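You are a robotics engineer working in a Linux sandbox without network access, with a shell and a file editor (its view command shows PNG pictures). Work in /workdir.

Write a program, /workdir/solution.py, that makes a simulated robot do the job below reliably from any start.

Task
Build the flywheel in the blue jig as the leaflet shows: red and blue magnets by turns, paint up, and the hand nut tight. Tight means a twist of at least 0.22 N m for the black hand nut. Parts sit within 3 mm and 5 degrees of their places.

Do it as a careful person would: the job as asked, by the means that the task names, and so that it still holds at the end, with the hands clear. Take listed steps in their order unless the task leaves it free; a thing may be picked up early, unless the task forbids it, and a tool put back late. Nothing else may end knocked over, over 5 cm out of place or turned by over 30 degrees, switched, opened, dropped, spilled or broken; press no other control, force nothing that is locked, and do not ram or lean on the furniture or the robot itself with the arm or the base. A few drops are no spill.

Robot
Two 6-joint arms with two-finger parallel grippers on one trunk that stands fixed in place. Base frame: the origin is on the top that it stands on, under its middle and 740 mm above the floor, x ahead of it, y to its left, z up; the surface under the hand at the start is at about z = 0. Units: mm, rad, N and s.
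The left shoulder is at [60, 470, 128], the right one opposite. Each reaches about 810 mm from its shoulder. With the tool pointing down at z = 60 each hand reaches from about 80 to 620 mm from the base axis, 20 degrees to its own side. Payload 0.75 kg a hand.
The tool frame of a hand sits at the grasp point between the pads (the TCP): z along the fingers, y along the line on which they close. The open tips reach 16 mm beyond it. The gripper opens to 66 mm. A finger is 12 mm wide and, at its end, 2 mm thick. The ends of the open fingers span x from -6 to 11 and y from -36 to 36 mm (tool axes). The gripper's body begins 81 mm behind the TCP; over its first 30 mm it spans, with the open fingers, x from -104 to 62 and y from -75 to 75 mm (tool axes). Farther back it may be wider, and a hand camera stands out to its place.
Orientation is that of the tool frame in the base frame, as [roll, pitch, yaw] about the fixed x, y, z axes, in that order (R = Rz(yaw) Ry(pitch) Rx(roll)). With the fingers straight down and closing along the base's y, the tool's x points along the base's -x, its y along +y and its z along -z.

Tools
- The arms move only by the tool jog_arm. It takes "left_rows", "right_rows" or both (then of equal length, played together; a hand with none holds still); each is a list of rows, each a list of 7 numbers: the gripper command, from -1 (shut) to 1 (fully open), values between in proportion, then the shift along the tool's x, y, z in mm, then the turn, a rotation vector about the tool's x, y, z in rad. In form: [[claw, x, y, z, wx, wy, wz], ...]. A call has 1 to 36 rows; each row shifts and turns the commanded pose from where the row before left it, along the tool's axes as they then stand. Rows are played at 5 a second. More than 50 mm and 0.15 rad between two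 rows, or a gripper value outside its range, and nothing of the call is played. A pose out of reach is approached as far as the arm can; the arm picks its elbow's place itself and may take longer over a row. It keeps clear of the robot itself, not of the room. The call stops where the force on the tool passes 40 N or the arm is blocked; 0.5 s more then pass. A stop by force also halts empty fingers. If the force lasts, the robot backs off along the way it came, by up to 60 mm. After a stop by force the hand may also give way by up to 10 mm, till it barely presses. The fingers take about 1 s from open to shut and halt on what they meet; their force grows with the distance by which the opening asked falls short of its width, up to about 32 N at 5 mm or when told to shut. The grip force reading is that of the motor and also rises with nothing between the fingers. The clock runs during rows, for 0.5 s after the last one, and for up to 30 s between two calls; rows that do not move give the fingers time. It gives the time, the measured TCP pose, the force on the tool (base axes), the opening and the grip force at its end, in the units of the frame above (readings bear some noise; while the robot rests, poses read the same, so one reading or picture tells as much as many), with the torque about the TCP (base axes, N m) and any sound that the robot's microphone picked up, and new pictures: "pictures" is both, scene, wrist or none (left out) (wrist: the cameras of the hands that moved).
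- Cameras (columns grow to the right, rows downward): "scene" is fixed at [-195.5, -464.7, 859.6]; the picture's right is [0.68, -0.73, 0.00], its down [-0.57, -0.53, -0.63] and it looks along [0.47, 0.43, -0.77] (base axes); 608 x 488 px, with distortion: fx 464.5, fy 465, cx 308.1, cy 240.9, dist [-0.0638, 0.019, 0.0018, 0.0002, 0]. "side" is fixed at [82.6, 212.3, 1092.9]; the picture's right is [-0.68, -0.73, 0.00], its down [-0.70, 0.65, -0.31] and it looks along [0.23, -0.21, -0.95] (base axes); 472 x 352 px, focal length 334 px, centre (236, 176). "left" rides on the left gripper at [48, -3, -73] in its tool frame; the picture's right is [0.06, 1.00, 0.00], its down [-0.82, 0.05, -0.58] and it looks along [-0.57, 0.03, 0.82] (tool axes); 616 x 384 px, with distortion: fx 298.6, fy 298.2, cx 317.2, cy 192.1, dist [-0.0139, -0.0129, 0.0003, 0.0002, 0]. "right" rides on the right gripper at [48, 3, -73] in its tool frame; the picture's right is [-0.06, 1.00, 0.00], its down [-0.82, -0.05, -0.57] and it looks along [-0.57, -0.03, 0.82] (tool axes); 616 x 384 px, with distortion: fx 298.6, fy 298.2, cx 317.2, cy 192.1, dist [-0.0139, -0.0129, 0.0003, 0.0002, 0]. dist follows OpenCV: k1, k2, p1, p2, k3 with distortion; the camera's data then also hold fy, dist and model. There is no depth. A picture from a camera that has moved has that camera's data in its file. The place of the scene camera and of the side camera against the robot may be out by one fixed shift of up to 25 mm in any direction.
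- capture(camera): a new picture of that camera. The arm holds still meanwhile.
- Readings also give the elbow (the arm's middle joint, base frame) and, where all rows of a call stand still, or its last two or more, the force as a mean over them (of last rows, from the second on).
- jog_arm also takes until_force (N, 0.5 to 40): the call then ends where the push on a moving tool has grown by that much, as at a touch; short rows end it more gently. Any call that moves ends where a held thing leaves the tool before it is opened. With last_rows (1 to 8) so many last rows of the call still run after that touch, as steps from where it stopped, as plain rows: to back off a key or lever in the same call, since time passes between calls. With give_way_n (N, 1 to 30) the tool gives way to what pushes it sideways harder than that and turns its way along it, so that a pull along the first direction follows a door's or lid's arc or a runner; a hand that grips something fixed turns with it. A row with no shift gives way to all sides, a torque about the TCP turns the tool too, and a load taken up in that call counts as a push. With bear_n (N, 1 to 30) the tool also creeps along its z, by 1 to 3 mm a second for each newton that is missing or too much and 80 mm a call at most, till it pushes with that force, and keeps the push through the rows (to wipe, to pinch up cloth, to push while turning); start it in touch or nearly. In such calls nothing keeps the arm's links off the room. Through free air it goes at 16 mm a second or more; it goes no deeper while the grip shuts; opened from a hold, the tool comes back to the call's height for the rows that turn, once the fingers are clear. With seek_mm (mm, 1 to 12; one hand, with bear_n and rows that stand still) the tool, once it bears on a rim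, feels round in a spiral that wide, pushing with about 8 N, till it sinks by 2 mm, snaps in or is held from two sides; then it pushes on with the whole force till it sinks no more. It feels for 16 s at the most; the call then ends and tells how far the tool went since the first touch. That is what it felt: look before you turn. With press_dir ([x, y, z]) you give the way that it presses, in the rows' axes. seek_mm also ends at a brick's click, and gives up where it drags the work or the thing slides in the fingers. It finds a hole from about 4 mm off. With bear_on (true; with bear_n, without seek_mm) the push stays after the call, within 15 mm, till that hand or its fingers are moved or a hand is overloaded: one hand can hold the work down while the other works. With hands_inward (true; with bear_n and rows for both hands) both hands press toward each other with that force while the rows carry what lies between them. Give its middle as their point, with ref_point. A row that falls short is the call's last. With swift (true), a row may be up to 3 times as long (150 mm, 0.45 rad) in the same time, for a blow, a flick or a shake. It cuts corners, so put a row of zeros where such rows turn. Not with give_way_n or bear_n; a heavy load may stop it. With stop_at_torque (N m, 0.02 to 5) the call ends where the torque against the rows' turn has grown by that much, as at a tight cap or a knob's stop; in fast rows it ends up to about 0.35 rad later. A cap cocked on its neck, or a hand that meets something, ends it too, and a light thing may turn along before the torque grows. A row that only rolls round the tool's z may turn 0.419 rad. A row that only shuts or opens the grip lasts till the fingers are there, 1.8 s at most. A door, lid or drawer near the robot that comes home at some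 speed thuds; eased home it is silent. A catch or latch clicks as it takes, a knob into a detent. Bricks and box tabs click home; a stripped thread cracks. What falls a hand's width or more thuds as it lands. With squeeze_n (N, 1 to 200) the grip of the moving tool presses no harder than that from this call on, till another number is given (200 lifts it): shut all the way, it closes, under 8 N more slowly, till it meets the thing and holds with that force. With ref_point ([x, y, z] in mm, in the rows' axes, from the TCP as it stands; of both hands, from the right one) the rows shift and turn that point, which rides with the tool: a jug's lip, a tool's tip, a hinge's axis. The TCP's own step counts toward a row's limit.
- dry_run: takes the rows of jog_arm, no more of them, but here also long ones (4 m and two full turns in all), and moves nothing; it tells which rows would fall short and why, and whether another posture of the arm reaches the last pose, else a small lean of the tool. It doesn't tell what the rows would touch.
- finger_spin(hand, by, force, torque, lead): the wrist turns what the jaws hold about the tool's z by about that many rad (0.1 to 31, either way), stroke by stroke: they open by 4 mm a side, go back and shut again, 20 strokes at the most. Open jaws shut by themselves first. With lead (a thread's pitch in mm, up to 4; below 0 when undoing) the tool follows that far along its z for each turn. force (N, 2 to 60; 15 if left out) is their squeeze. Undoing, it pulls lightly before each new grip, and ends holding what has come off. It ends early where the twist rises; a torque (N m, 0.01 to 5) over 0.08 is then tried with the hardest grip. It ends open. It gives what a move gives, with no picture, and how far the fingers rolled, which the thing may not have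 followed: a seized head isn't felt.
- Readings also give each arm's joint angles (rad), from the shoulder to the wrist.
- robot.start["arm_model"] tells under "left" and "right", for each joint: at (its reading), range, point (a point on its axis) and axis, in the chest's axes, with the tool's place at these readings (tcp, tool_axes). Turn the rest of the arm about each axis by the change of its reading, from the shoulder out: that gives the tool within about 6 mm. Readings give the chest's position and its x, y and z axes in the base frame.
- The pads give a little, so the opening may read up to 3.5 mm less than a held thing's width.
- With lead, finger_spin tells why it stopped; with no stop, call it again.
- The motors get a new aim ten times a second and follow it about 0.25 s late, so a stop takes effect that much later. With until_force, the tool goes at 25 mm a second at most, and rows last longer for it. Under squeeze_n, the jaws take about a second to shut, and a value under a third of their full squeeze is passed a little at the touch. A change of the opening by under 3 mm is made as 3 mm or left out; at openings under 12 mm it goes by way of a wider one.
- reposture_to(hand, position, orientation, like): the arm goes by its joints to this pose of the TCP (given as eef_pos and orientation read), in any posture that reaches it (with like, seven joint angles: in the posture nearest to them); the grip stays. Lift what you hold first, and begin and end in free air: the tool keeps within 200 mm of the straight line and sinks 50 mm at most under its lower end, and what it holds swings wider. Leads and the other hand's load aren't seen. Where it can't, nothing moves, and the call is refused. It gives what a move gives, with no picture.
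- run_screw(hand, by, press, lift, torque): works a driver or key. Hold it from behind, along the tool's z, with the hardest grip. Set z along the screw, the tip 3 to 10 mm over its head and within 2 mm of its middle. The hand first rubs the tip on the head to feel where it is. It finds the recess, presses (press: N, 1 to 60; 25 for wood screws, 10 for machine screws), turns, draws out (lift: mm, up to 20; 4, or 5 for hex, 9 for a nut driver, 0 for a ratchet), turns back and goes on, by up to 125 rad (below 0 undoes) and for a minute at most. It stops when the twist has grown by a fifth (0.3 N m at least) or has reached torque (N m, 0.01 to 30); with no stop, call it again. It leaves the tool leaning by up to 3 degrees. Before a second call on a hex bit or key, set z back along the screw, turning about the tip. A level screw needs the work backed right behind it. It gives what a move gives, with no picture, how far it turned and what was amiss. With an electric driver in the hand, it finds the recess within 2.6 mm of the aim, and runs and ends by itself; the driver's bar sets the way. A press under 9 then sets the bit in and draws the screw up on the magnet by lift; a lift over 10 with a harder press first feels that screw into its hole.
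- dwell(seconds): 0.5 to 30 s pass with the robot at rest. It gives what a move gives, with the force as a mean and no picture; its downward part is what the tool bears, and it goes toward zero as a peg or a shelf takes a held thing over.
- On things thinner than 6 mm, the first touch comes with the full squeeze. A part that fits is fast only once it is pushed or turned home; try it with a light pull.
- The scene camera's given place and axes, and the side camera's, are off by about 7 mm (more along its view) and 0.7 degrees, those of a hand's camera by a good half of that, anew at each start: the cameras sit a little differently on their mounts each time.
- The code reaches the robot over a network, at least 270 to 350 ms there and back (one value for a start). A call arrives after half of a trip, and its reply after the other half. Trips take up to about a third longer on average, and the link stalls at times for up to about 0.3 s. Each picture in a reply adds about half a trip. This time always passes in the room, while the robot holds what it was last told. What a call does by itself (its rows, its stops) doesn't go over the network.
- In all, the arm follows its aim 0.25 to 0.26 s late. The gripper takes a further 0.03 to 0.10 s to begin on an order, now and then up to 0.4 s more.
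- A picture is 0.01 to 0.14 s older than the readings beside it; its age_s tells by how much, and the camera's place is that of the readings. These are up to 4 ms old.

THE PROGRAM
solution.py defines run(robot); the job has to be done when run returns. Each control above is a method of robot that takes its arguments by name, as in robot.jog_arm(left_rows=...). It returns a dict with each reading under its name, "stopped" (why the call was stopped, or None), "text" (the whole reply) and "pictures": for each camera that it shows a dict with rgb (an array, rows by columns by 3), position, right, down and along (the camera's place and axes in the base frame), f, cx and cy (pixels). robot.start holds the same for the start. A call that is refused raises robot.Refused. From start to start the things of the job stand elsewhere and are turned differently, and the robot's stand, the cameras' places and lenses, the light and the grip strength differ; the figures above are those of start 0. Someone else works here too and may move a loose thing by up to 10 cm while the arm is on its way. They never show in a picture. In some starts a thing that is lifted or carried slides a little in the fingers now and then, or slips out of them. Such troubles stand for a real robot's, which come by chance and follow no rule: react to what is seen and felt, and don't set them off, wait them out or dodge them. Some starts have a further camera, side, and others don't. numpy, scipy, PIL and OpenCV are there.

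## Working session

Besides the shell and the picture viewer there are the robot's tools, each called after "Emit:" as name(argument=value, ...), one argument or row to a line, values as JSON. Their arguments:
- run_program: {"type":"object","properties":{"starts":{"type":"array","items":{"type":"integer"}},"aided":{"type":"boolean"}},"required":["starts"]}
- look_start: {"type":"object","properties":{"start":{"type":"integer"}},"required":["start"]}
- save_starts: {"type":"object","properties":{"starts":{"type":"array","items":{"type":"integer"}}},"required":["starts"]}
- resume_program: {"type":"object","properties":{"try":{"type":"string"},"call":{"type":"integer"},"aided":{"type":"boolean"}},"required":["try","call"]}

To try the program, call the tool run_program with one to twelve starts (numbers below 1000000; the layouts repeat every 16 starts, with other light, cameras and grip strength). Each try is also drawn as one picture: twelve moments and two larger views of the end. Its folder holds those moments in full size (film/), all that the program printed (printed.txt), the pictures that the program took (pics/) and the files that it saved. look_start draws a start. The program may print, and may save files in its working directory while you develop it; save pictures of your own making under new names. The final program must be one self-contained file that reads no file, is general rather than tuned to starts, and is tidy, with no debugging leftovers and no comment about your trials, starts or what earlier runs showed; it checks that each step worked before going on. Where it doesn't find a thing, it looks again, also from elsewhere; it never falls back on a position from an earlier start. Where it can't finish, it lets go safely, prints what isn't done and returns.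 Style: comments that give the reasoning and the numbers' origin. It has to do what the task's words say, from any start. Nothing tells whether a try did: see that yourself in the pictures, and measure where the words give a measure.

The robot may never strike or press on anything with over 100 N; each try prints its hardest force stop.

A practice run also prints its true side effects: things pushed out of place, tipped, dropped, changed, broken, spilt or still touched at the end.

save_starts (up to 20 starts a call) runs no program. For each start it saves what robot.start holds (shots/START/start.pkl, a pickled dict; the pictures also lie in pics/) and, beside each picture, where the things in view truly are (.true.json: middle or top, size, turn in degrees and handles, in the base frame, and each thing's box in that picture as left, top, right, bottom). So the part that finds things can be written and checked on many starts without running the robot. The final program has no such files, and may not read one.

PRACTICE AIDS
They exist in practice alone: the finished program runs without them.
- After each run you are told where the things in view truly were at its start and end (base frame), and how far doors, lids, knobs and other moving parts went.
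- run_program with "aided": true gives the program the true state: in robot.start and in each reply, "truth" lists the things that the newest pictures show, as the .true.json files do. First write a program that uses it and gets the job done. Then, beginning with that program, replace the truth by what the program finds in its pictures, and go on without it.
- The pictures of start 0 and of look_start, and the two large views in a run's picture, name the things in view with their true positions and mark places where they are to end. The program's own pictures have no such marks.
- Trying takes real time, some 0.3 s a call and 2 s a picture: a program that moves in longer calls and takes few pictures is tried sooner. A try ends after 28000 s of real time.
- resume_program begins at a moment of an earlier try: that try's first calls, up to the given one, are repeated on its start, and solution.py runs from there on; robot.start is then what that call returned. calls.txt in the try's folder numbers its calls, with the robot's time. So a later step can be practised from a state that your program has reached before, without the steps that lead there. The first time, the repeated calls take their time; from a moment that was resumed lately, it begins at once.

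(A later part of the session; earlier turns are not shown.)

View /tmp/m0.png

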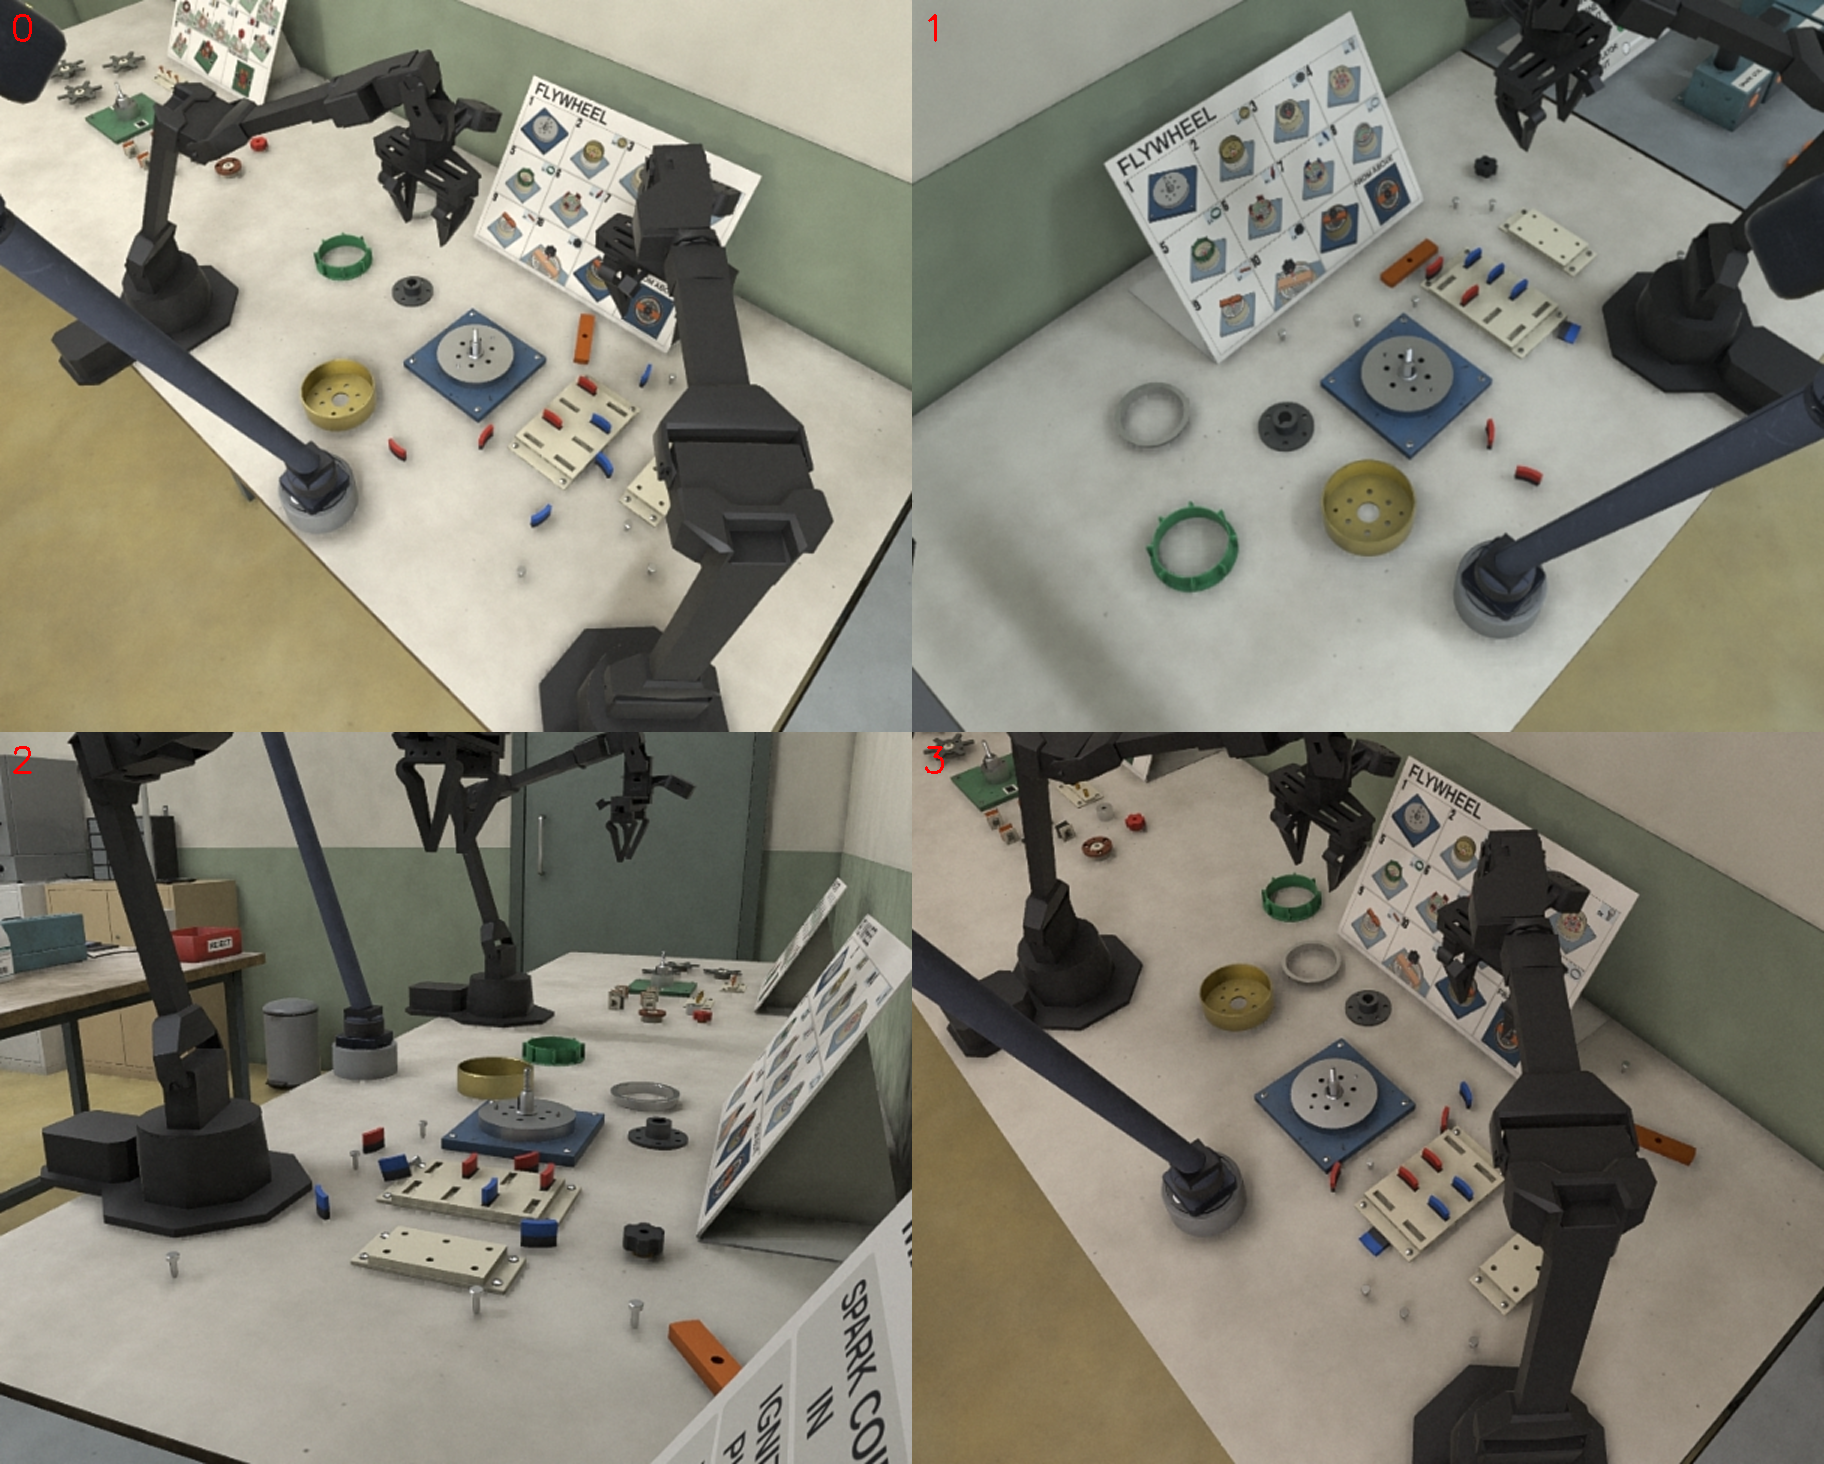

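View /tmp/m1.png

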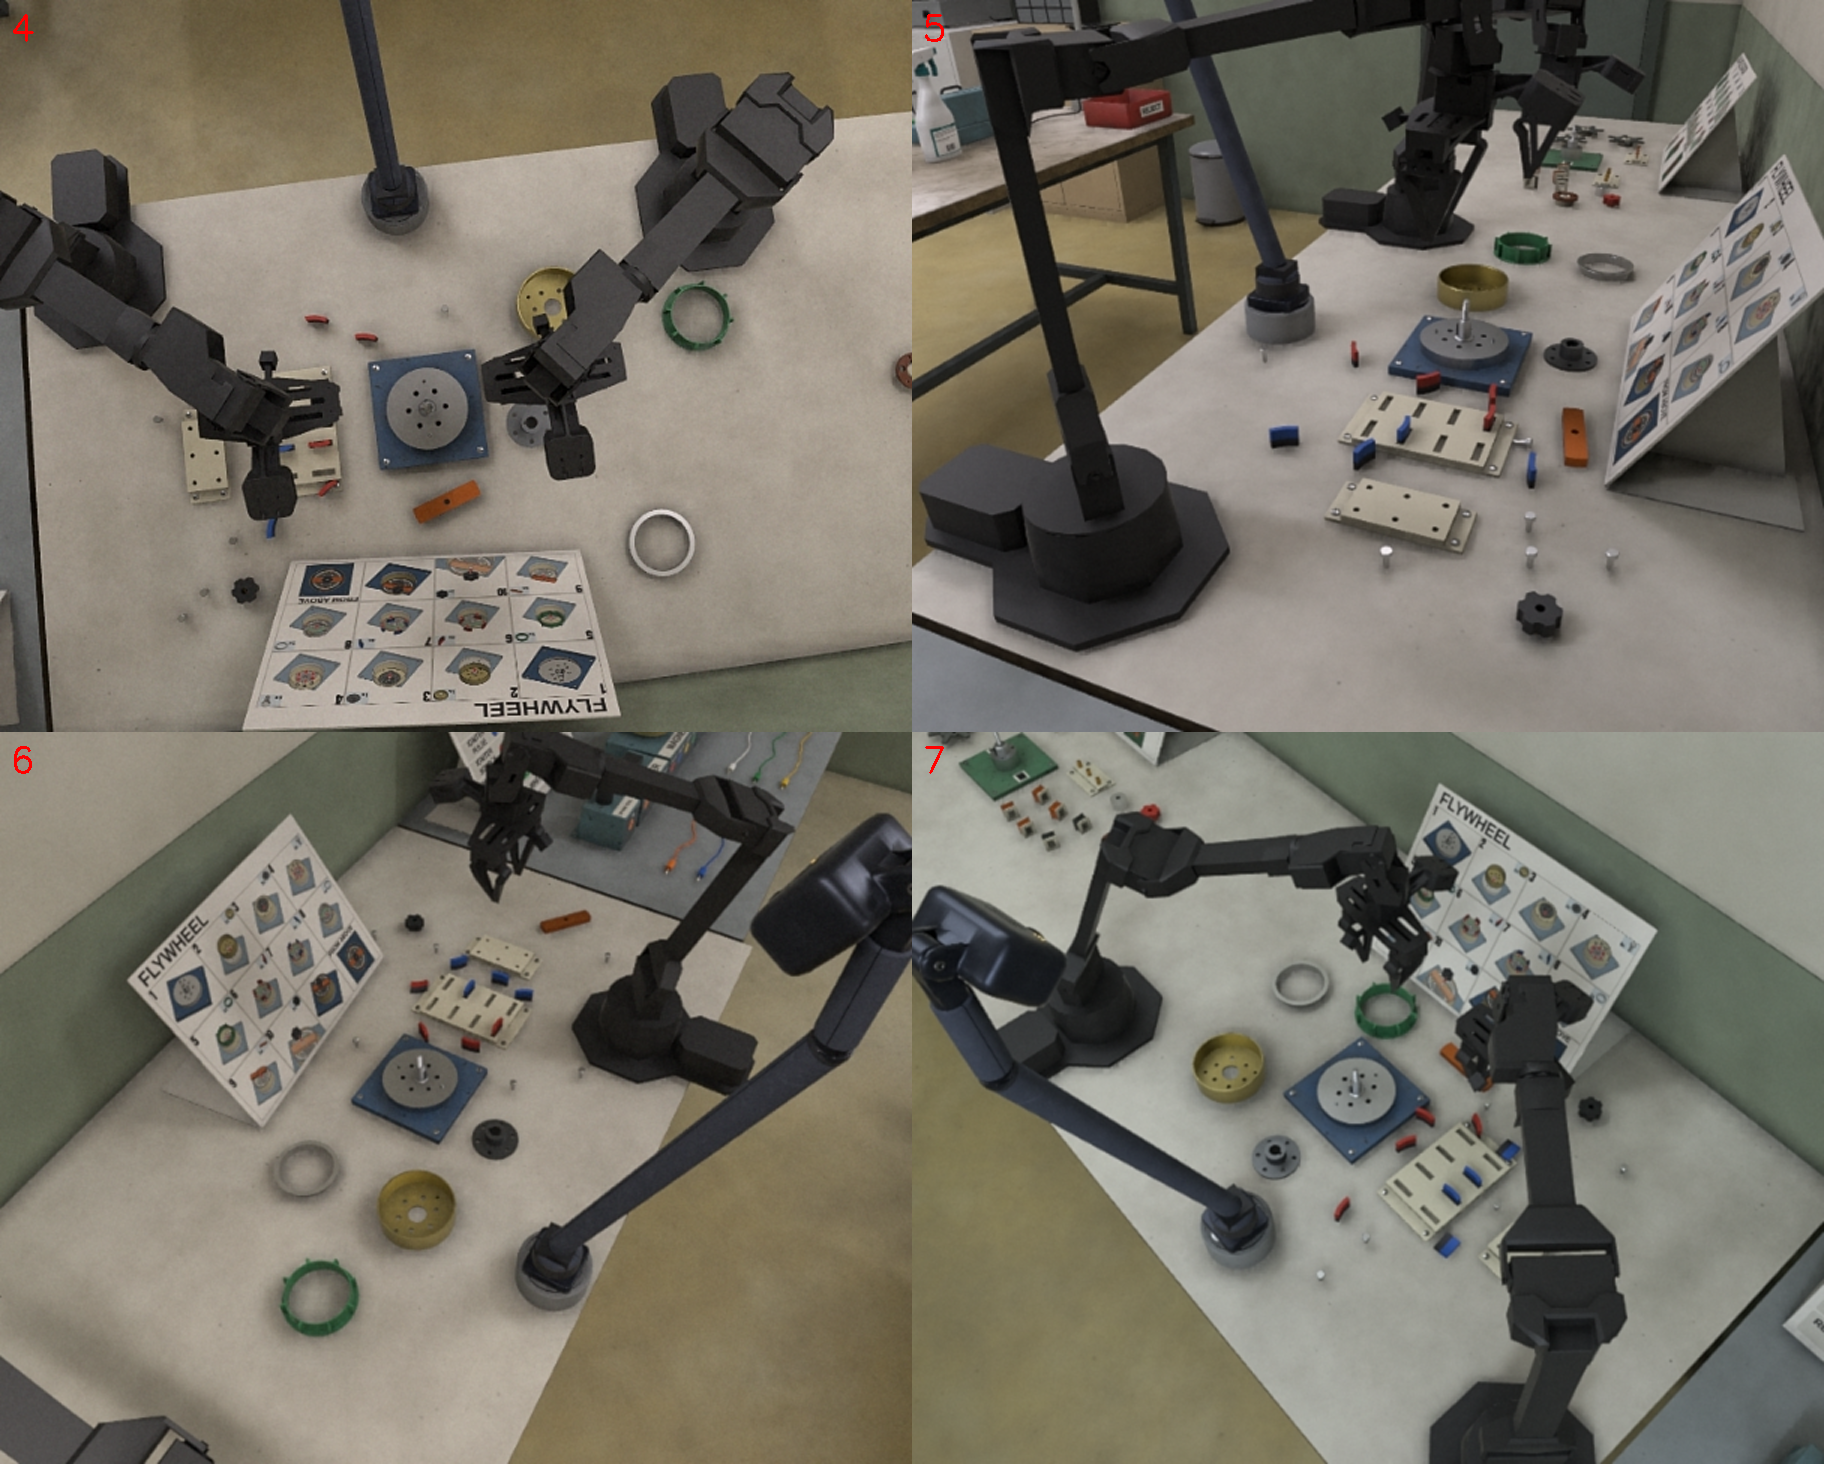

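View /tmp/m2.png

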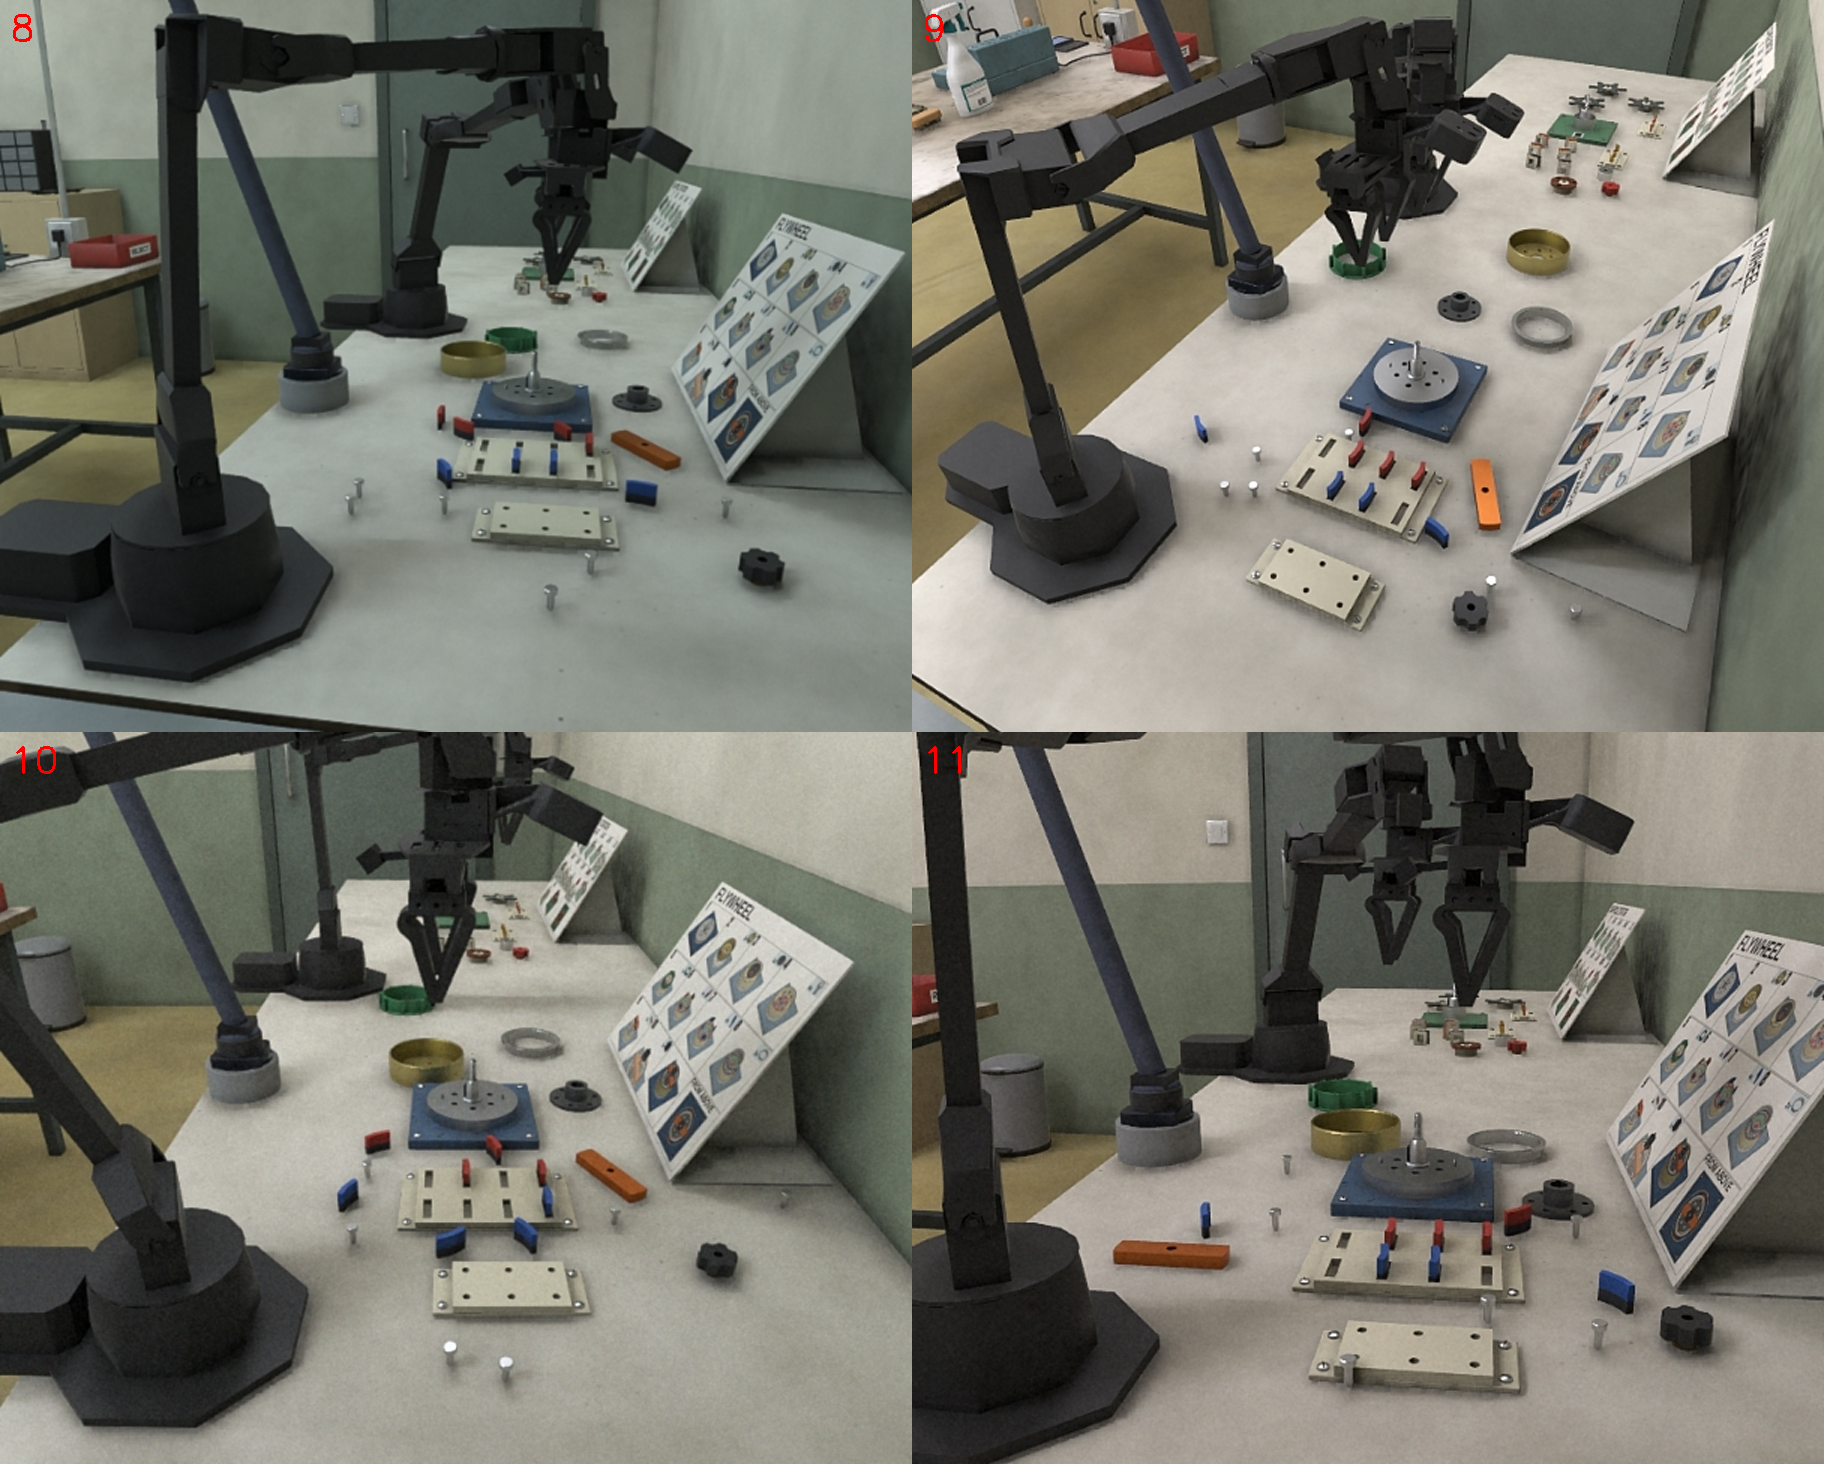

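View /tmp/m3.png

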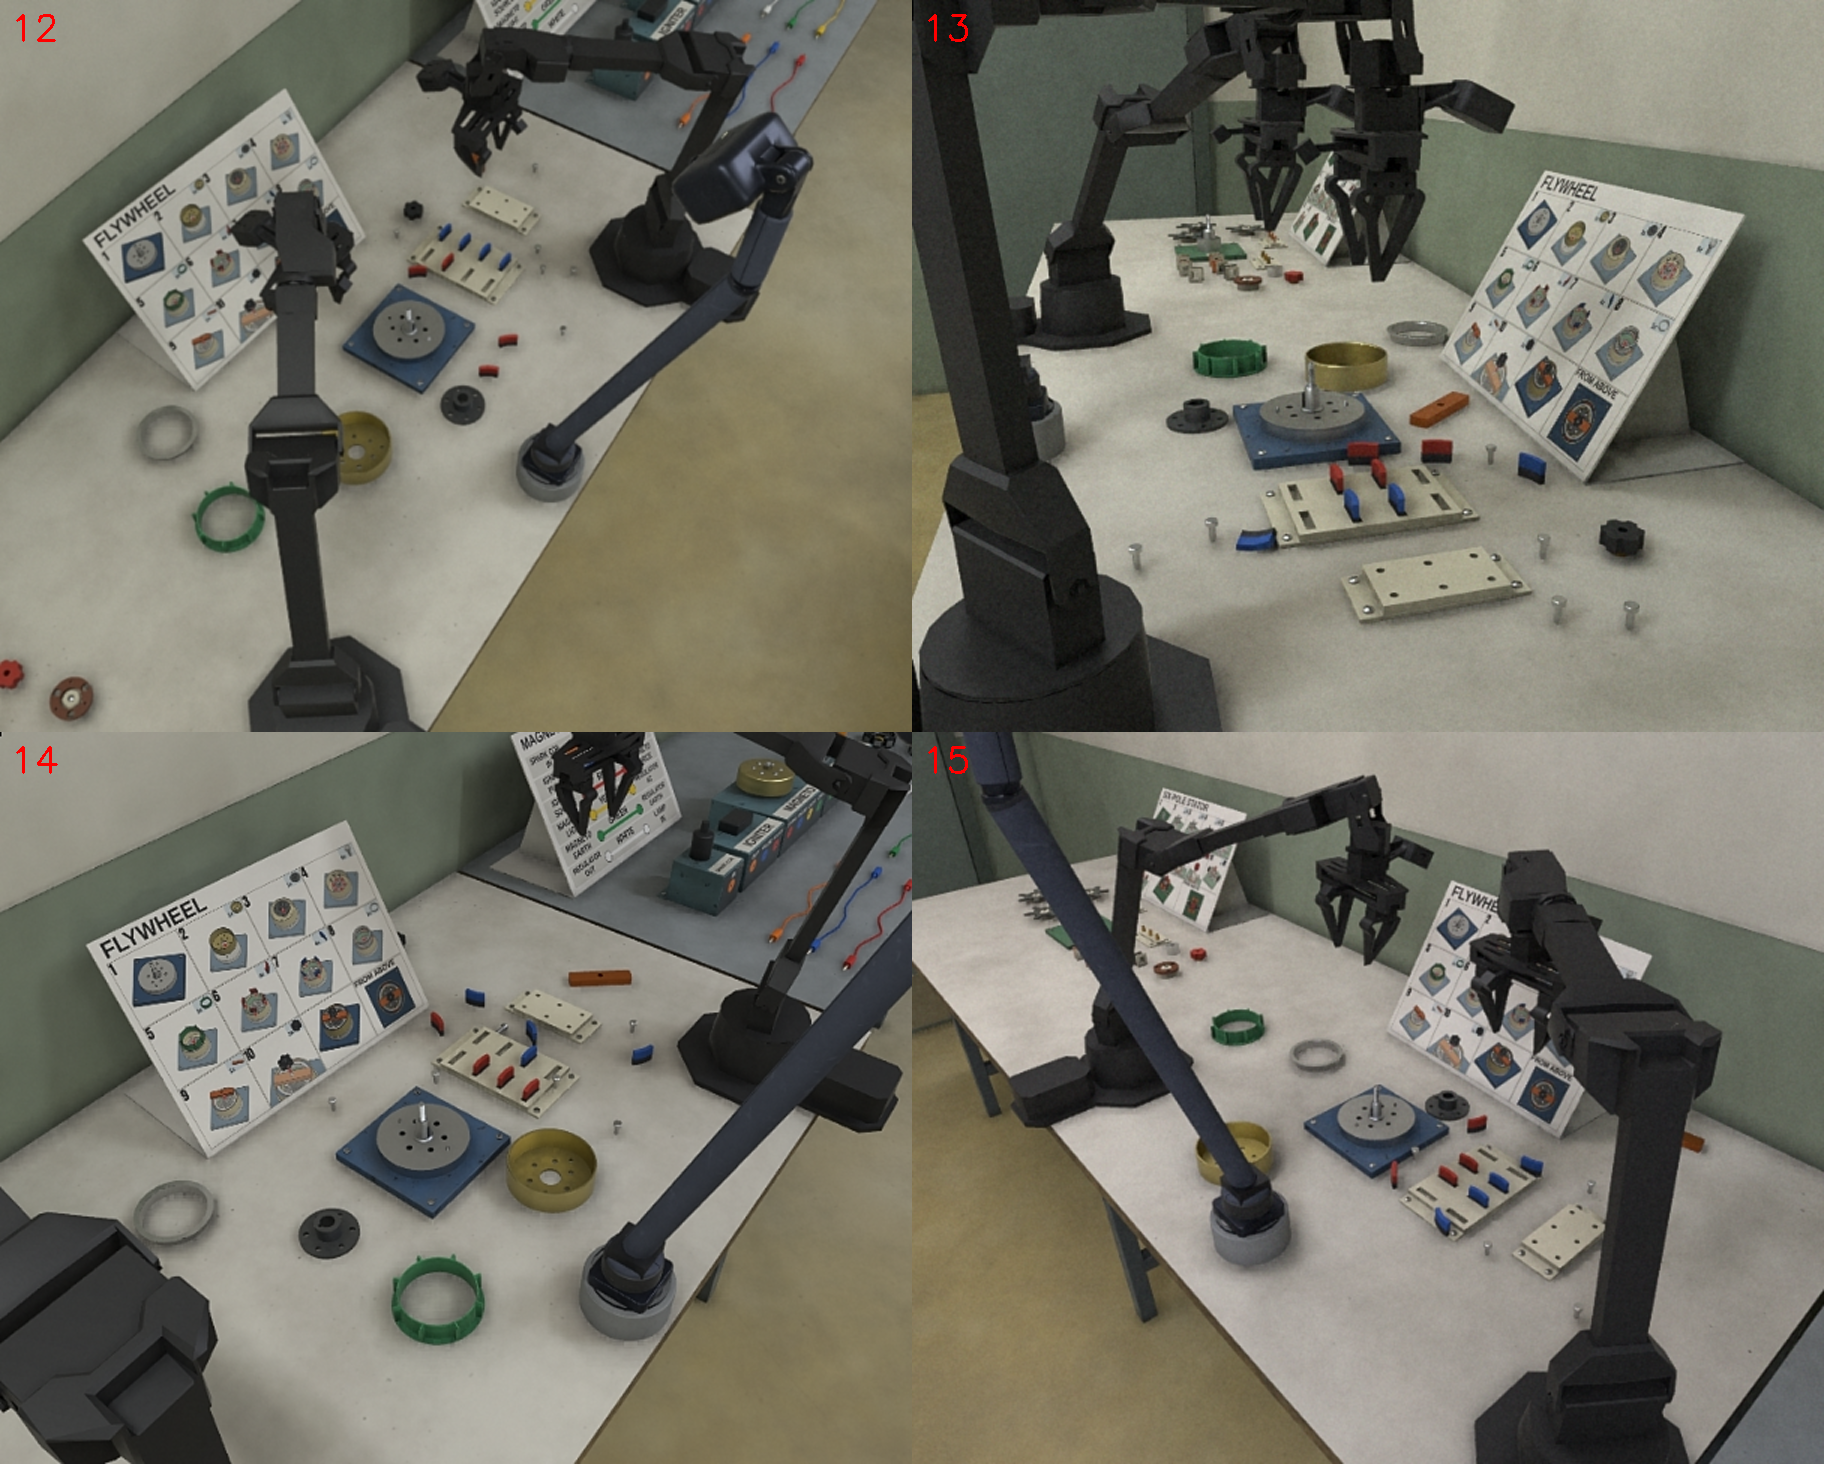

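```bash
cd /workdir; python3 - <<'E'
import json,glob
for s in range(16):
    seen={}
    for f in glob.glob(f'shots/{s}/pics/*.true.json'):
        for t in json.load(open(f))['things']:
            seen[(t['name'],tuple(t['centre']))]=t
    print('---',s)
    for k,t in sorted(seen.items()):
        print('  ',t['name'],[int(v) for v in t['centre']],[int(v) for v in t['size']] if s<2 or t['tilt'] else '',int(t['yaw']),t['tilt'] or '',{a:b for a,b in t.items() if a not in('name','centre','size','yaw','tilt','foot_top_z','box')} or '',end=';')
    print()
E
python3 -c "
import importlib.metadata as m
print(sorted(d.metadata['Name'] for d in m.distributions()))"
```

```text
--- 0
   blue magnet [181, -236, 12] [8, 33, 24] -100  ;   blue magnet [302, -251, 12] [8, 33, 24] -17  ;   blue magnet [351, -208, 17] [8, 33, 24] 0  ;   flywheel cup [128, 111, 17] [111, 111, 34] -151  ;   flywheel hub [367, 200, 12] [72, 72, 24] -51  ;   magnet cage [338, 350, 13] [103, 103, 26] -63  ;   red magnet [122, -22, 12] [8, 33, 24] 180  ;   red magnet [224, -99, 12] [8, 33, 24] 100  ;   red magnet [309, -152, 17] [8, 33, 24] 0  ;   red magnet [393, -152, 17] [8, 33, 24] 0  ;   steel rivet [104, -267, 11] [11, 11, 22] 154  ;   steel rivet [217, -385, 11] [11, 11, 22] 83  ;   steel rivet [246, -328, 11] [11, 11, 22] 41  ;   steel rivet [386, -385, 11] [11, 11, 22] -64  ;   steel rivet [498, -237, 11] [11, 11, 22] 97  ;   steel rivet [503, -369, 11] [11, 11, 22] -135  ;
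--- 1
   blue magnet [169, -359, 4] [8, 33, 24] -39 90 ;   blue magnet [259, -358, 17] [8, 33, 24] 0  ;   blue magnet [301, -358, 17] [8, 33, 24] 0  ;   flywheel cup [177, 27, 17] [111, 111, 34] -49  ;   flywheel hub [336, 14, 12] [72, 72, 24] -165  ;   magnet cage [289, 203, 13] [103, 103, 26] 74  ;   red magnet [68, -140, 12] [8, 33, 24] -67  ;   red magnet [139, -153, 12] [8, 33, 24] -137  ;   red magnet [301, -302, 17] [8, 33, 24] 0  ;   red magnet [370, -307, 17] [8, 33, 24] -178  ;   steel rivet [133, -578, 11] [11, 11, 22] 55  ;   steel rivet [352, -245, 11] [11, 11, 22] 82  ;   steel rivet [385, -165, 11] [11, 11, 22] 77  ;   steel rivet [396, -467, 11] [11, 11, 22] 133  ;   steel rivet [438, -431, 11] [11, 11, 22] -40  ;   steel rivet [440, -77, 11] [11, 11, 22] -107  ;
--- 2
   blue magnet [200, -474, 12]  -135  ;   blue magnet [233, -378, 16] [8, 33, 24] -88 18 ;   blue magnet [351, -408, 17]  0  ;   flywheel cup [218, -15, 17]  82  ;   flywheel hub [473, -144, 12]  160  ;   magnet cage [250, 187, 13]  39  ;   red magnet [169, -301, 12]  -18  ;   red magnet [309, -352, 17]  0  ;   red magnet [357, -310, 12]  -31  ;   red magnet [393, -352, 17]  0  ;   steel rivet [149, -628, 11]  -55  ;   steel rivet [177, -362, 11]  71  ;   steel rivet [205, -242, 11]  20  ;   steel rivet [233, -337, 7] [11, 11, 22] -152 61 ;   steel rivet [403, -587, 11]  157  ;   steel rivet [521, -563, 11]  140  ;
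--- 3
   blue magnet [123, -183, 4] [8, 33, 24] 119 90 ;   blue magnet [209, -208, 17]  0  ;   blue magnet [251, -208, 17]  0  ;   flywheel cup [230, 255, 17]  -1  ;   flywheel hub [374, 116, 12]  -39  ;   magnet cage [440, 392, 13]  -21  ;   red magnet [142, -85, 12]  125  ;   red magnet [209, -152, 17]  0  ;   red magnet [251, -152, 17]  0  ;   red magnet [310, -115, 12]  128  ;   steel rivet [71, -228, 11]  -101  ;   steel rivet [85, -278, 11]  173  ;   steel rivet [121, -355, 11]  -66  ;   steel rivet [189, -101, 11]  153  ;   steel rivet [320, -384, 11]  49  ;   steel rivet [571, -220, 11]  -42  ;
--- 4
   blue magnet [240, -267, 12]  29  ;   blue magnet [309, -208, 17]  0  ;   blue magnet [351, -208, 17]  0  ;   blue magnet [462, -236, 12]  -107  ;   flywheel cup [191, 214, 17]  150  ;   flywheel hub [359, 158, 12]  -4  ;   magnet cage [232, 428, 13]  -38  ;   red magnet [166, -139, 12]  169  ;   red magnet [203, -68, 12]  168  ;   red magnet [351, -152, 17]  0  ;   red magnet [415, -147, 17]  -148  ;   steel rivet [268, -144, 16]  -160  ;   steel rivet [285, -389, 11]  -160  ;   steel rivet [474, -293, 11]  154  ;   steel rivet [542, -342, 11]  -112  ;   steel rivet [574, -378, 11]  -27  ;
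--- 5
   blue magnet [134, -257, 12]  121  ;   blue magnet [229, -256, 12]  161  ;   blue magnet [259, -208, 17]  0  ;   flywheel cup [234, 205, 17]  -48  ;   flywheel hub [408, 57, 12]  -25  ;   magnet cage [274, 417, 13]  -24  ;   red magnet [137, -54, 12]  -152  ;   red magnet [251, -91, 12]  -44  ;   red magnet [334, -99, 12]  -170  ;   red magnet [343, -152, 17]  0  ;   steel rivet [24, -96, 11]  -9  ;   steel rivet [304, -394, 11]  81  ;   steel rivet [384, -163, 4] [11, 11, 22] -83 80 ;   steel rivet [416, -302, 11]  -177  ;   steel rivet [426, -349, 11]  -137  ;   steel rivet [495, -327, 11]  149  ;
--- 6
   blue magnet [263, -448, 12]  -60  ;   blue magnet [319, -464, 12]  -83  ;   blue magnet [351, -408, 17]  0  ;   blue magnet [403, -464, 12]  141  ;   flywheel cup [208, 8, 17]  -18  ;   flywheel hub [170, -160, 12]  98  ;   magnet cage [256, 179, 13]  29  ;   red magnet [267, -352, 17]  0  ;   red magnet [289, -302, 12]  99  ;   red magnet [371, -287, 12]  -127  ;   red magnet [439, -383, 5] [8, 33, 24] -153 90 ;   steel rivet [105, -336, 11]  -8  ;   steel rivet [190, -260, 11]  164  ;   steel rivet [458, -477, 11]  143  ;   steel rivet [459, -214, 11]  -68  ;   steel rivet [578, -453, 11]  -170  ;
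--- 7
   blue magnet [206, -205, 4] [8, 33, 24] -83 90 ;   blue magnet [259, -158, 17]  0  ;   blue magnet [301, -158, 17]  0  ;   flywheel cup [156, 230, 17]  47  ;   flywheel hub [116, 64, 12]  13  ;   magnet cage [415, 154, 13]  4  ;   red magnet [130, -69, 12]  106  ;   red magnet [270, -51, 12]  73  ;   red magnet [322, -37, 12]  13  ;   red magnet [367, -102, 17]  -30  ;   steel rivet [43, -126, 11]  -43  ;   steel rivet [125, -126, 11]  -16  ;   steel rivet [296, -212, 11]  23  ;   steel rivet [406, -85, 11]  122  ;   steel rivet [414, -232, 11]  41  ;   steel rivet [476, -294, 11]  97  ;
--- 8
   blue magnet [232, -236, 12]  31  ;   blue magnet [309, -208, 17]  0  ;   blue magnet [351, -208, 17]  0  ;   flywheel cup [212, 193, 17]  -153  ;   flywheel hub [470, 55, 12]  139  ;   magnet cage [266, 343, 13]  -178  ;   red magnet [199, -67, 12]  -179  ;   red magnet [235, -103, 12]  -126  ;   red magnet [362, -103, 12]  34  ;   red magnet [393, -152, 17]  0  ;   steel rivet [146, -318, 11]  -114  ;   steel rivet [146, -282, 11]  -100  ;   steel rivet [241, -304, 11]  19  ;   steel rivet [352, -451, 11]  164  ;   steel rivet [386, -394, 11]  -45  ;   steel rivet [527, -276, 11]  -163  ;
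--- 9
   blue magnet [100, -294, 12]  -125  ;   blue magnet [309, -308, 17]  0  ;   blue magnet [351, -308, 17]  0  ;   flywheel cup [381, 333, 17]  155  ;   flywheel hub [307, 125, 12]  -70  ;   magnet cage [93, 180, 13]  -117  ;   red magnet [291, -190, 12]  5  ;   red magnet [309, -252, 17]  0  ;   red magnet [351, -252, 17]  0  ;   red magnet [393, -252, 17]  0  ;   steel rivet [189, -365, 11]  173  ;   steel rivet [192, -300, 11]  119  ;   steel rivet [221, -351, 11]  164  ;   steel rivet [283, -223, 11]  -28  ;   steel rivet [517, -354, 11]  -96  ;   steel rivet [606, -349, 11]  5  ;
--- 10
   blue magnet [181, -285, 12]  153  ;   blue magnet [291, -365, 12]  -59  ;   blue magnet [366, -354, 12]  31  ;   flywheel cup [257, 54, 17]  -99  ;   flywheel hub [466, -34, 12]  66  ;   magnet cage [213, 346, 13]  -28  ;   red magnet [204, -172, 12]  119  ;   red magnet [309, -252, 17]  0  ;   red magnet [344, -189, 12]  21  ;   red magnet [393, -252, 17]  0  ;   steel rivet [194, -351, 11]  169  ;   steel rivet [197, -232, 11]  171  ;   steel rivet [290, -510, 11]  80  ;   steel rivet [334, -526, 11]  -98  ;   steel rivet [462, -321, 11]  135  ;   steel rivet [655, -292, 11]  128  ;
--- 11
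   blue magnet [130, -223, 12]  -164  ;   blue magnet [309, -308, 17]  0  ;   blue magnet [351, -308, 17]  0  ;   flywheel cup [232, 56, 17]  -98  ;   flywheel hub [465, -119, 12]  179  ;   magnet cage [182, 262, 13]  22  ;   red magnet [309, -252, 17]  0  ;   red magnet [351, -252, 17]  0  ;   red magnet [393, -252, 17]  0  ;   red magnet [422, -188, 12]  -46  ;   steel rivet [170, -54, 11]  98  ;   steel rivet [195, -211, 11]  -158  ;   steel rivet [303, -458, 11]  -134  ;   steel rivet [394, -363, 11]  72  ;   steel rivet [472, -393, 11]  54  ;   steel rivet [475, -197, 11]  61  ;
--- 12
   blue magnet [267, -308, 17]  0  ;   blue magnet [309, -308, 17]  0  ;   blue magnet [351, -308, 17]  0  ;   blue magnet [393, -308, 17]  0  ;   flywheel cup [266, 132, 17]  135  ;   flywheel hub [175, -30, 12]  -164  ;   magnet cage [355, 325, 13]  12  ;   red magnet [171, -101, 12]  -59  ;   red magnet [176, -171, 12]  -48  ;   red magnet [351, -252, 17]  0  ;   red magnet [386, -210, 12]  -51  ;   steel rivet [110, -238, 11]  126  ;   steel rivet [159, -361, 11]  124  ;   steel rivet [205, -335, 11]  5  ;   steel rivet [344, -547, 11]  179  ;   steel rivet [468, -263, 11]  29  ;
--- 13
   blue magnet [220, -267, 5] [8, 33, 24] -21 90 ;   blue magnet [309, -258, 17]  0  ;   blue magnet [351, -258, 17]  0  ;   flywheel cup [406, 137, 17]  -84  ;   flywheel hub [197, 31, 12]  -80  ;   magnet cage [262, 229, 13]  69  ;   red magnet [309, -202, 17]  0  ;   red magnet [351, -202, 17]  0  ;   red magnet [353, -136, 12]  71  ;   red magnet [429, -150, 12]  71  ;   steel rivet [118, -281, 11]  -43  ;   steel rivet [184, -252, 11]  179  ;   steel rivet [416, -444, 11]  30  ;   steel rivet [448, -358, 11]  14  ;   steel rivet [464, -466, 11]  -13  ;   steel rivet [481, -172, 11]  -82  ;
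--- 14
   blue magnet [186, -367, 12]  153  ;   blue magnet [309, -258, 17]  0  ;   blue magnet [340, -312, 12]  -125  ;   flywheel cup [166, -101, 17]  172  ;   flywheel hub [323, 131, 12]  166  ;   magnet cage [161, 127, 13]  -94  ;   red magnet [267, -202, 17]  0  ;   red magnet [309, -202, 17]  0  ;   red magnet [351, -202, 17]  0  ;   red magnet [463, -245, 12]  -114  ;   steel rivet [141, -218, 11]  -59  ;   steel rivet [231, -416, 11]  55  ;   steel rivet [251, -239, 16]  34  ;   steel rivet [387, -298, 4] [11, 11, 22] -9 80 ;   steel rivet [391, -150, 11]  40  ;   steel rivet [466, -24, 11]  74  ;
--- 15
   blue magnet [190, -156, 17]  163  ;   blue magnet [259, -158, 17]  0  ;   blue magnet [301, -158, 17]  0  ;   flywheel cup [67, 144, 17]  -24  ;   flywheel hub [398, 30, 12]  24  ;   magnet cage [282, 467, 13]  99  ;   red magnet [211, -43, 12]  136  ;   red magnet [259, -102, 17]  0  ;   red magnet [301, -102, 17]  0  ;   red magnet [387, -43, 12]  -110  ;   steel rivet [203, -223, 11]  157  ;   steel rivet [205, -358, 11]  140  ;   steel rivet [266, -29, 11]  -156  ;   steel rivet [396, -244, 11]  127  ;   steel rivet [417, -341, 11]  37  ;   steel rivet [446, -294, 11]  26  ;
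['PyOpenGL', 'absl-py', 'etils', 'fsspec', 'glfw', 'importlib_resources', 'mujoco', 'numpy', 'opencv-python-headless', 'pillow', 'scipy', 'typing_extensions', 'zipp']
```

```bash
mkdir -p /workdir/dev && cd /workdir && cat > solution.py <<'E'
import numpy as np, os, sys, time, pickle
from scipy.spatial.transform import Rotation as Rot
def pose(r,h): return np.array(r[h+'_eef_pos'],float), Rot.from_euler('xyz',r[h+'_orientation']).as_matrix()
def Rdown(yaw=0,pitch=0):
    return (Rot.from_euler('z',yaw,degrees=True)*Rot.from_euler('y',-pitch,degrees=True)).as_matrix()@np.diag([-1.,1,-1])
def run(robot):
    print(os.getcwd(), os.listdir('.'), sys.path, os.path.exists('/workdir/dev'))
    print([a for a in dir(robot) if not a.startswith('_')])
    r=robot.start
    cmd={h:pose(r,h) for h in('left','right')}
    def go(h,p,R,g=1,**kw):
        p0,R0=cmd[h]; p=np.array(p,float)
        w=Rot.from_matrix(R0.T@R).as_rotvec()
        n=int(max(1,np.ceil(np.linalg.norm(p-p0)/30),np.ceil(np.linalg.norm(w)/0.12)))
        rows=[];Rk=R0
        for i in range(n):
            rows.append([g,*(Rk.T@(p-p0)/n),*(w/n)]); Rk=Rk@Rot.from_rotvec(w/n).as_matrix()
        r=robot.jog_arm(**{h+'_rows':[[float(x) for x in q] for q in rows]},**kw)
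        cmd[h]=(p,R)
        q,Q=pose(r,h)
        print(h,'t',r['time_s'],'cmd',p,'err',np.round(q-p,1),np.round(np.degrees(Rot.from_matrix(Q@R.T).as_rotvec()),1),r[h+'_contact_force'],r['stopped'],r[h+'_joint angles'])
        return r
    for i in range(3): r=go('right',*cmd['right'])
    print(r['text']); print(r.keys())
    go('left',[300,330,280],Rdown())
    for y in (-140,-40,60):
        for z,x in ((250,470),(170,410)):
            r=go('right',[x,y,z],Rdown(0,15),pictures='wrist')
    r=go('right',[380,-40,250],Rdown(0,15),pictures='both')
    print(r['text'])
    print(robot.dry_run(right_rows=[[1,0,0,0,0,0,3.0]]))
E
```

```text
(no output)
```

Emit:
run_program(
  starts=[0],
  aided=true,
)

```text
start 0: the program ran to its end; ended at 19 s after 12 calls; force stops 0; side effects: none; picture: runs/002_start0/film.png
truly, at the start (base frame, mm): flywheel cup middle [128.0, 111.0, 17.0], turned -151.0 degrees; flywheel hub middle [367.0, 200.0, 12.0], turned -51.0 degrees; steel rivet middle [104.0, -267.0, 11.0], turned 154.0 degrees; steel rivet middle [246.0, -328.0, 11.0], turned 41.0 degrees; steel rivet middle [503.0, -369.0, 11.0], turned -135.0 degrees; steel rivet middle [498.0, -237.0, 11.0], turned 97.0 degrees; steel rivet middle [386.0, -385.0, 11.0], turned -64.0 degrees; steel rivet middle [217.0, -385.0, 11.0], turned 83.0 degrees; magnet cage middle [338.0, 350.0, 13.0], turned -63.0 degrees; red magnet middle [122.0, -22.0, 12.0], turned 180.0 degrees; blue magnet middle [181.0, -236.0, 12.0], turned -100.0 degrees; red magnet middle [309.0, -152.0, 17.0], turned 0.0 degrees; blue magnet middle [302.0, -251.0, 12.0], turned -17.0 degrees; red magnet middle [224.0, -99.0, 12.0], turned 100.0 degrees; blue magnet middle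 [351.0, -208.0, 17.0], turned 0.0 degrees; red magnet middle [393.0, -152.0, 17.0], turned 0.0 degrees
truly, at the end (base frame, mm): flywheel cup middle [128.0, 111.0, 17.0], turned -151.0 degrees; flywheel hub middle [367.0, 200.0, 12.0], turned -51.0 degrees; steel rivet middle [104.0, -267.0, 11.0], turned 154.0 degrees; steel rivet middle [246.0, -328.0, 11.0], turned 41.0 degrees; steel rivet middle [503.0, -369.0, 11.0], turned -135.0 degrees; steel rivet middle [498.0, -237.0, 11.0], turned 97.0 degrees; steel rivet middle [386.0, -385.0, 11.0], turned -64.0 degrees; steel rivet middle [217.0, -385.0, 11.0], turned 83.0 degrees; magnet cage middle [338.0, 350.0, 13.0], turned -63.0 degrees; red magnet middle [122.0, -22.0, 12.0], turned 180.0 degrees; blue magnet middle [181.0, -236.0, 12.0], turned -100.0 degrees; red magnet middle [309.0, -152.0, 17.0], turned 0.0 degrees; blue magnet middle [302.0, -251.0, 12.0], turned -17.0 degrees; red magnet middle [224.0, -99.0, 12.0], turned 100.0 degrees; blue magnet middle [351.0, -208.0, 17.0], turned 0.0 degrees; red magnet middle [393.0, -152.0, 17.0], turned 0.0 degrees
d (1 is at the shoulder); short by 1.0 mm and 0.995 rad; another posture of the arm reaches the last pose)', 'right hand would fall short': 'row 1 (row 1: joint 6 at its end (1 is at the shoulder); short by 1.0 mm and 0.995 rad; another posture of the arm reaches the last pose)', 'truth': [{'name': 'flywheel cup', 'centre': [128.0, 111.0, 17.0], 'size': [111.0, 111.0, 34.0], 'yaw': -151.0, 'tilt': 0, 'foot_top_z': [0.0, 34.0]}, {'name': 'flywheel hub', 'centre': [367.0, 200.0, 12.0], 'size': [72.0, 72.0, 24.0], 'yaw': -51.0, 'tilt': 0, 'foot_top_z': [0.0, 24.0]}, {'name': 'steel rivet', 'centre': [104.0, -267.0, 11.0], 'size': [11.0, 11.0, 22.0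], 'yaw': 154.0, 'tilt': 0, 'foot_top_z': [0.0, 22.0]}, {'name': 'steel rivet', 'centre': [246.0, -328.0, 11.0], 'size': [11.0, 11.0, 22.0], 'yaw': 41.0, 'tilt': 0, 'foot_top_z': [0.0, 22.0]}, {'name': 'steel rivet', 'centre': [503.0, -369.0, 11.0], 'size': [11.0, 11.0, 22.0], 'yaw': -135.0, 'tilt': 0, 'foot_top_z': [0.0, 22.0]}, {'name': 'steel rivet', 'centre': [498.0, -237.0, 11.0], 'size': [11.0, 11.0, 22.0], 'yaw': 97.0, 'tilt': 0, 'foot_top_z': [0.0, 22.0]}, {'name': 'steel rivet', 'centre': [386.0, -385.0, 11.0], 'size': [11.0, 11.0, 22.0], 'yaw': -64.0, 'tilt': 0, 'foot_top_z': [0.0, 22.0]}, {'name': 'steel rivet', 'centre': [217.0, -385.0, 11.0], 'size': [11.0, 11.0, 22.0], 'yaw': 83.0, 'tilt': 0, 'foot_top_z': [0.0, 22.0]}, {'name': 'magnet cage', 'centre': [338.0, 350.0, 13.0], 'size': [103.0, 103.0, 26.0], 'yaw': -63.0, 'tilt': 0, 'foot_top_z': [0.0, 26.0]}, {'name': 'red magnet', 'centre': [122.0, -22.0, 12.0], 'size': [8.0, 33.0, 24.0], 'yaw': 180.0, 'tilt': 0, 'foot_top_z': [0.0, 24.0]}, {'name': 'blue magnet', 'centre': [181.0, -236.0, 12.0], 'size': [8.0, 33.0, 24.0], 'yaw': -100.0, 'tilt': 0, 'foot_top_z': [0.0, 24.0]}, {'name': 'red magnet', 'centre': [309.0, -152.0, 17.0], 'size': [8.0, 33.0, 24.0], 'yaw': 0.0, 'tilt': 0, 'foot_top_z': [5.0, 29.0]}, {'name': 'blue magnet', 'centre': [302.0, -251.0, 12.0], 'size': [8.0, 33.0, 24.0], 'yaw': -17.0, 'tilt': 0, 'foot_top_z': [0.0, 24.0]}, {'name': 'red magnet', 'centre': [224.0, -99.0, 12.0], 'size': [8.0, 33.0, 24.0], 'yaw': 100.0, 'tilt': 0, 'foot_top_z': [0.0, 24.0]}, {'name': 'blue magnet', 'centre': [351.0, -208.0, 17.0], 'size': [8.0, 33.0, 24.0], 'yaw': 0.0, 'tilt': 0, 'foot_top_z': [5.0, 29.0]}, {'name': 'red magnet', 'centre': [393.0, -152.0, 17.0], 'size': [8.0, 33.0, 24.0], 'yaw': 0.0, 'tilt': 0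, 'foot_top_z': [5.0, 29.0]}], 'pictures': {}}
```

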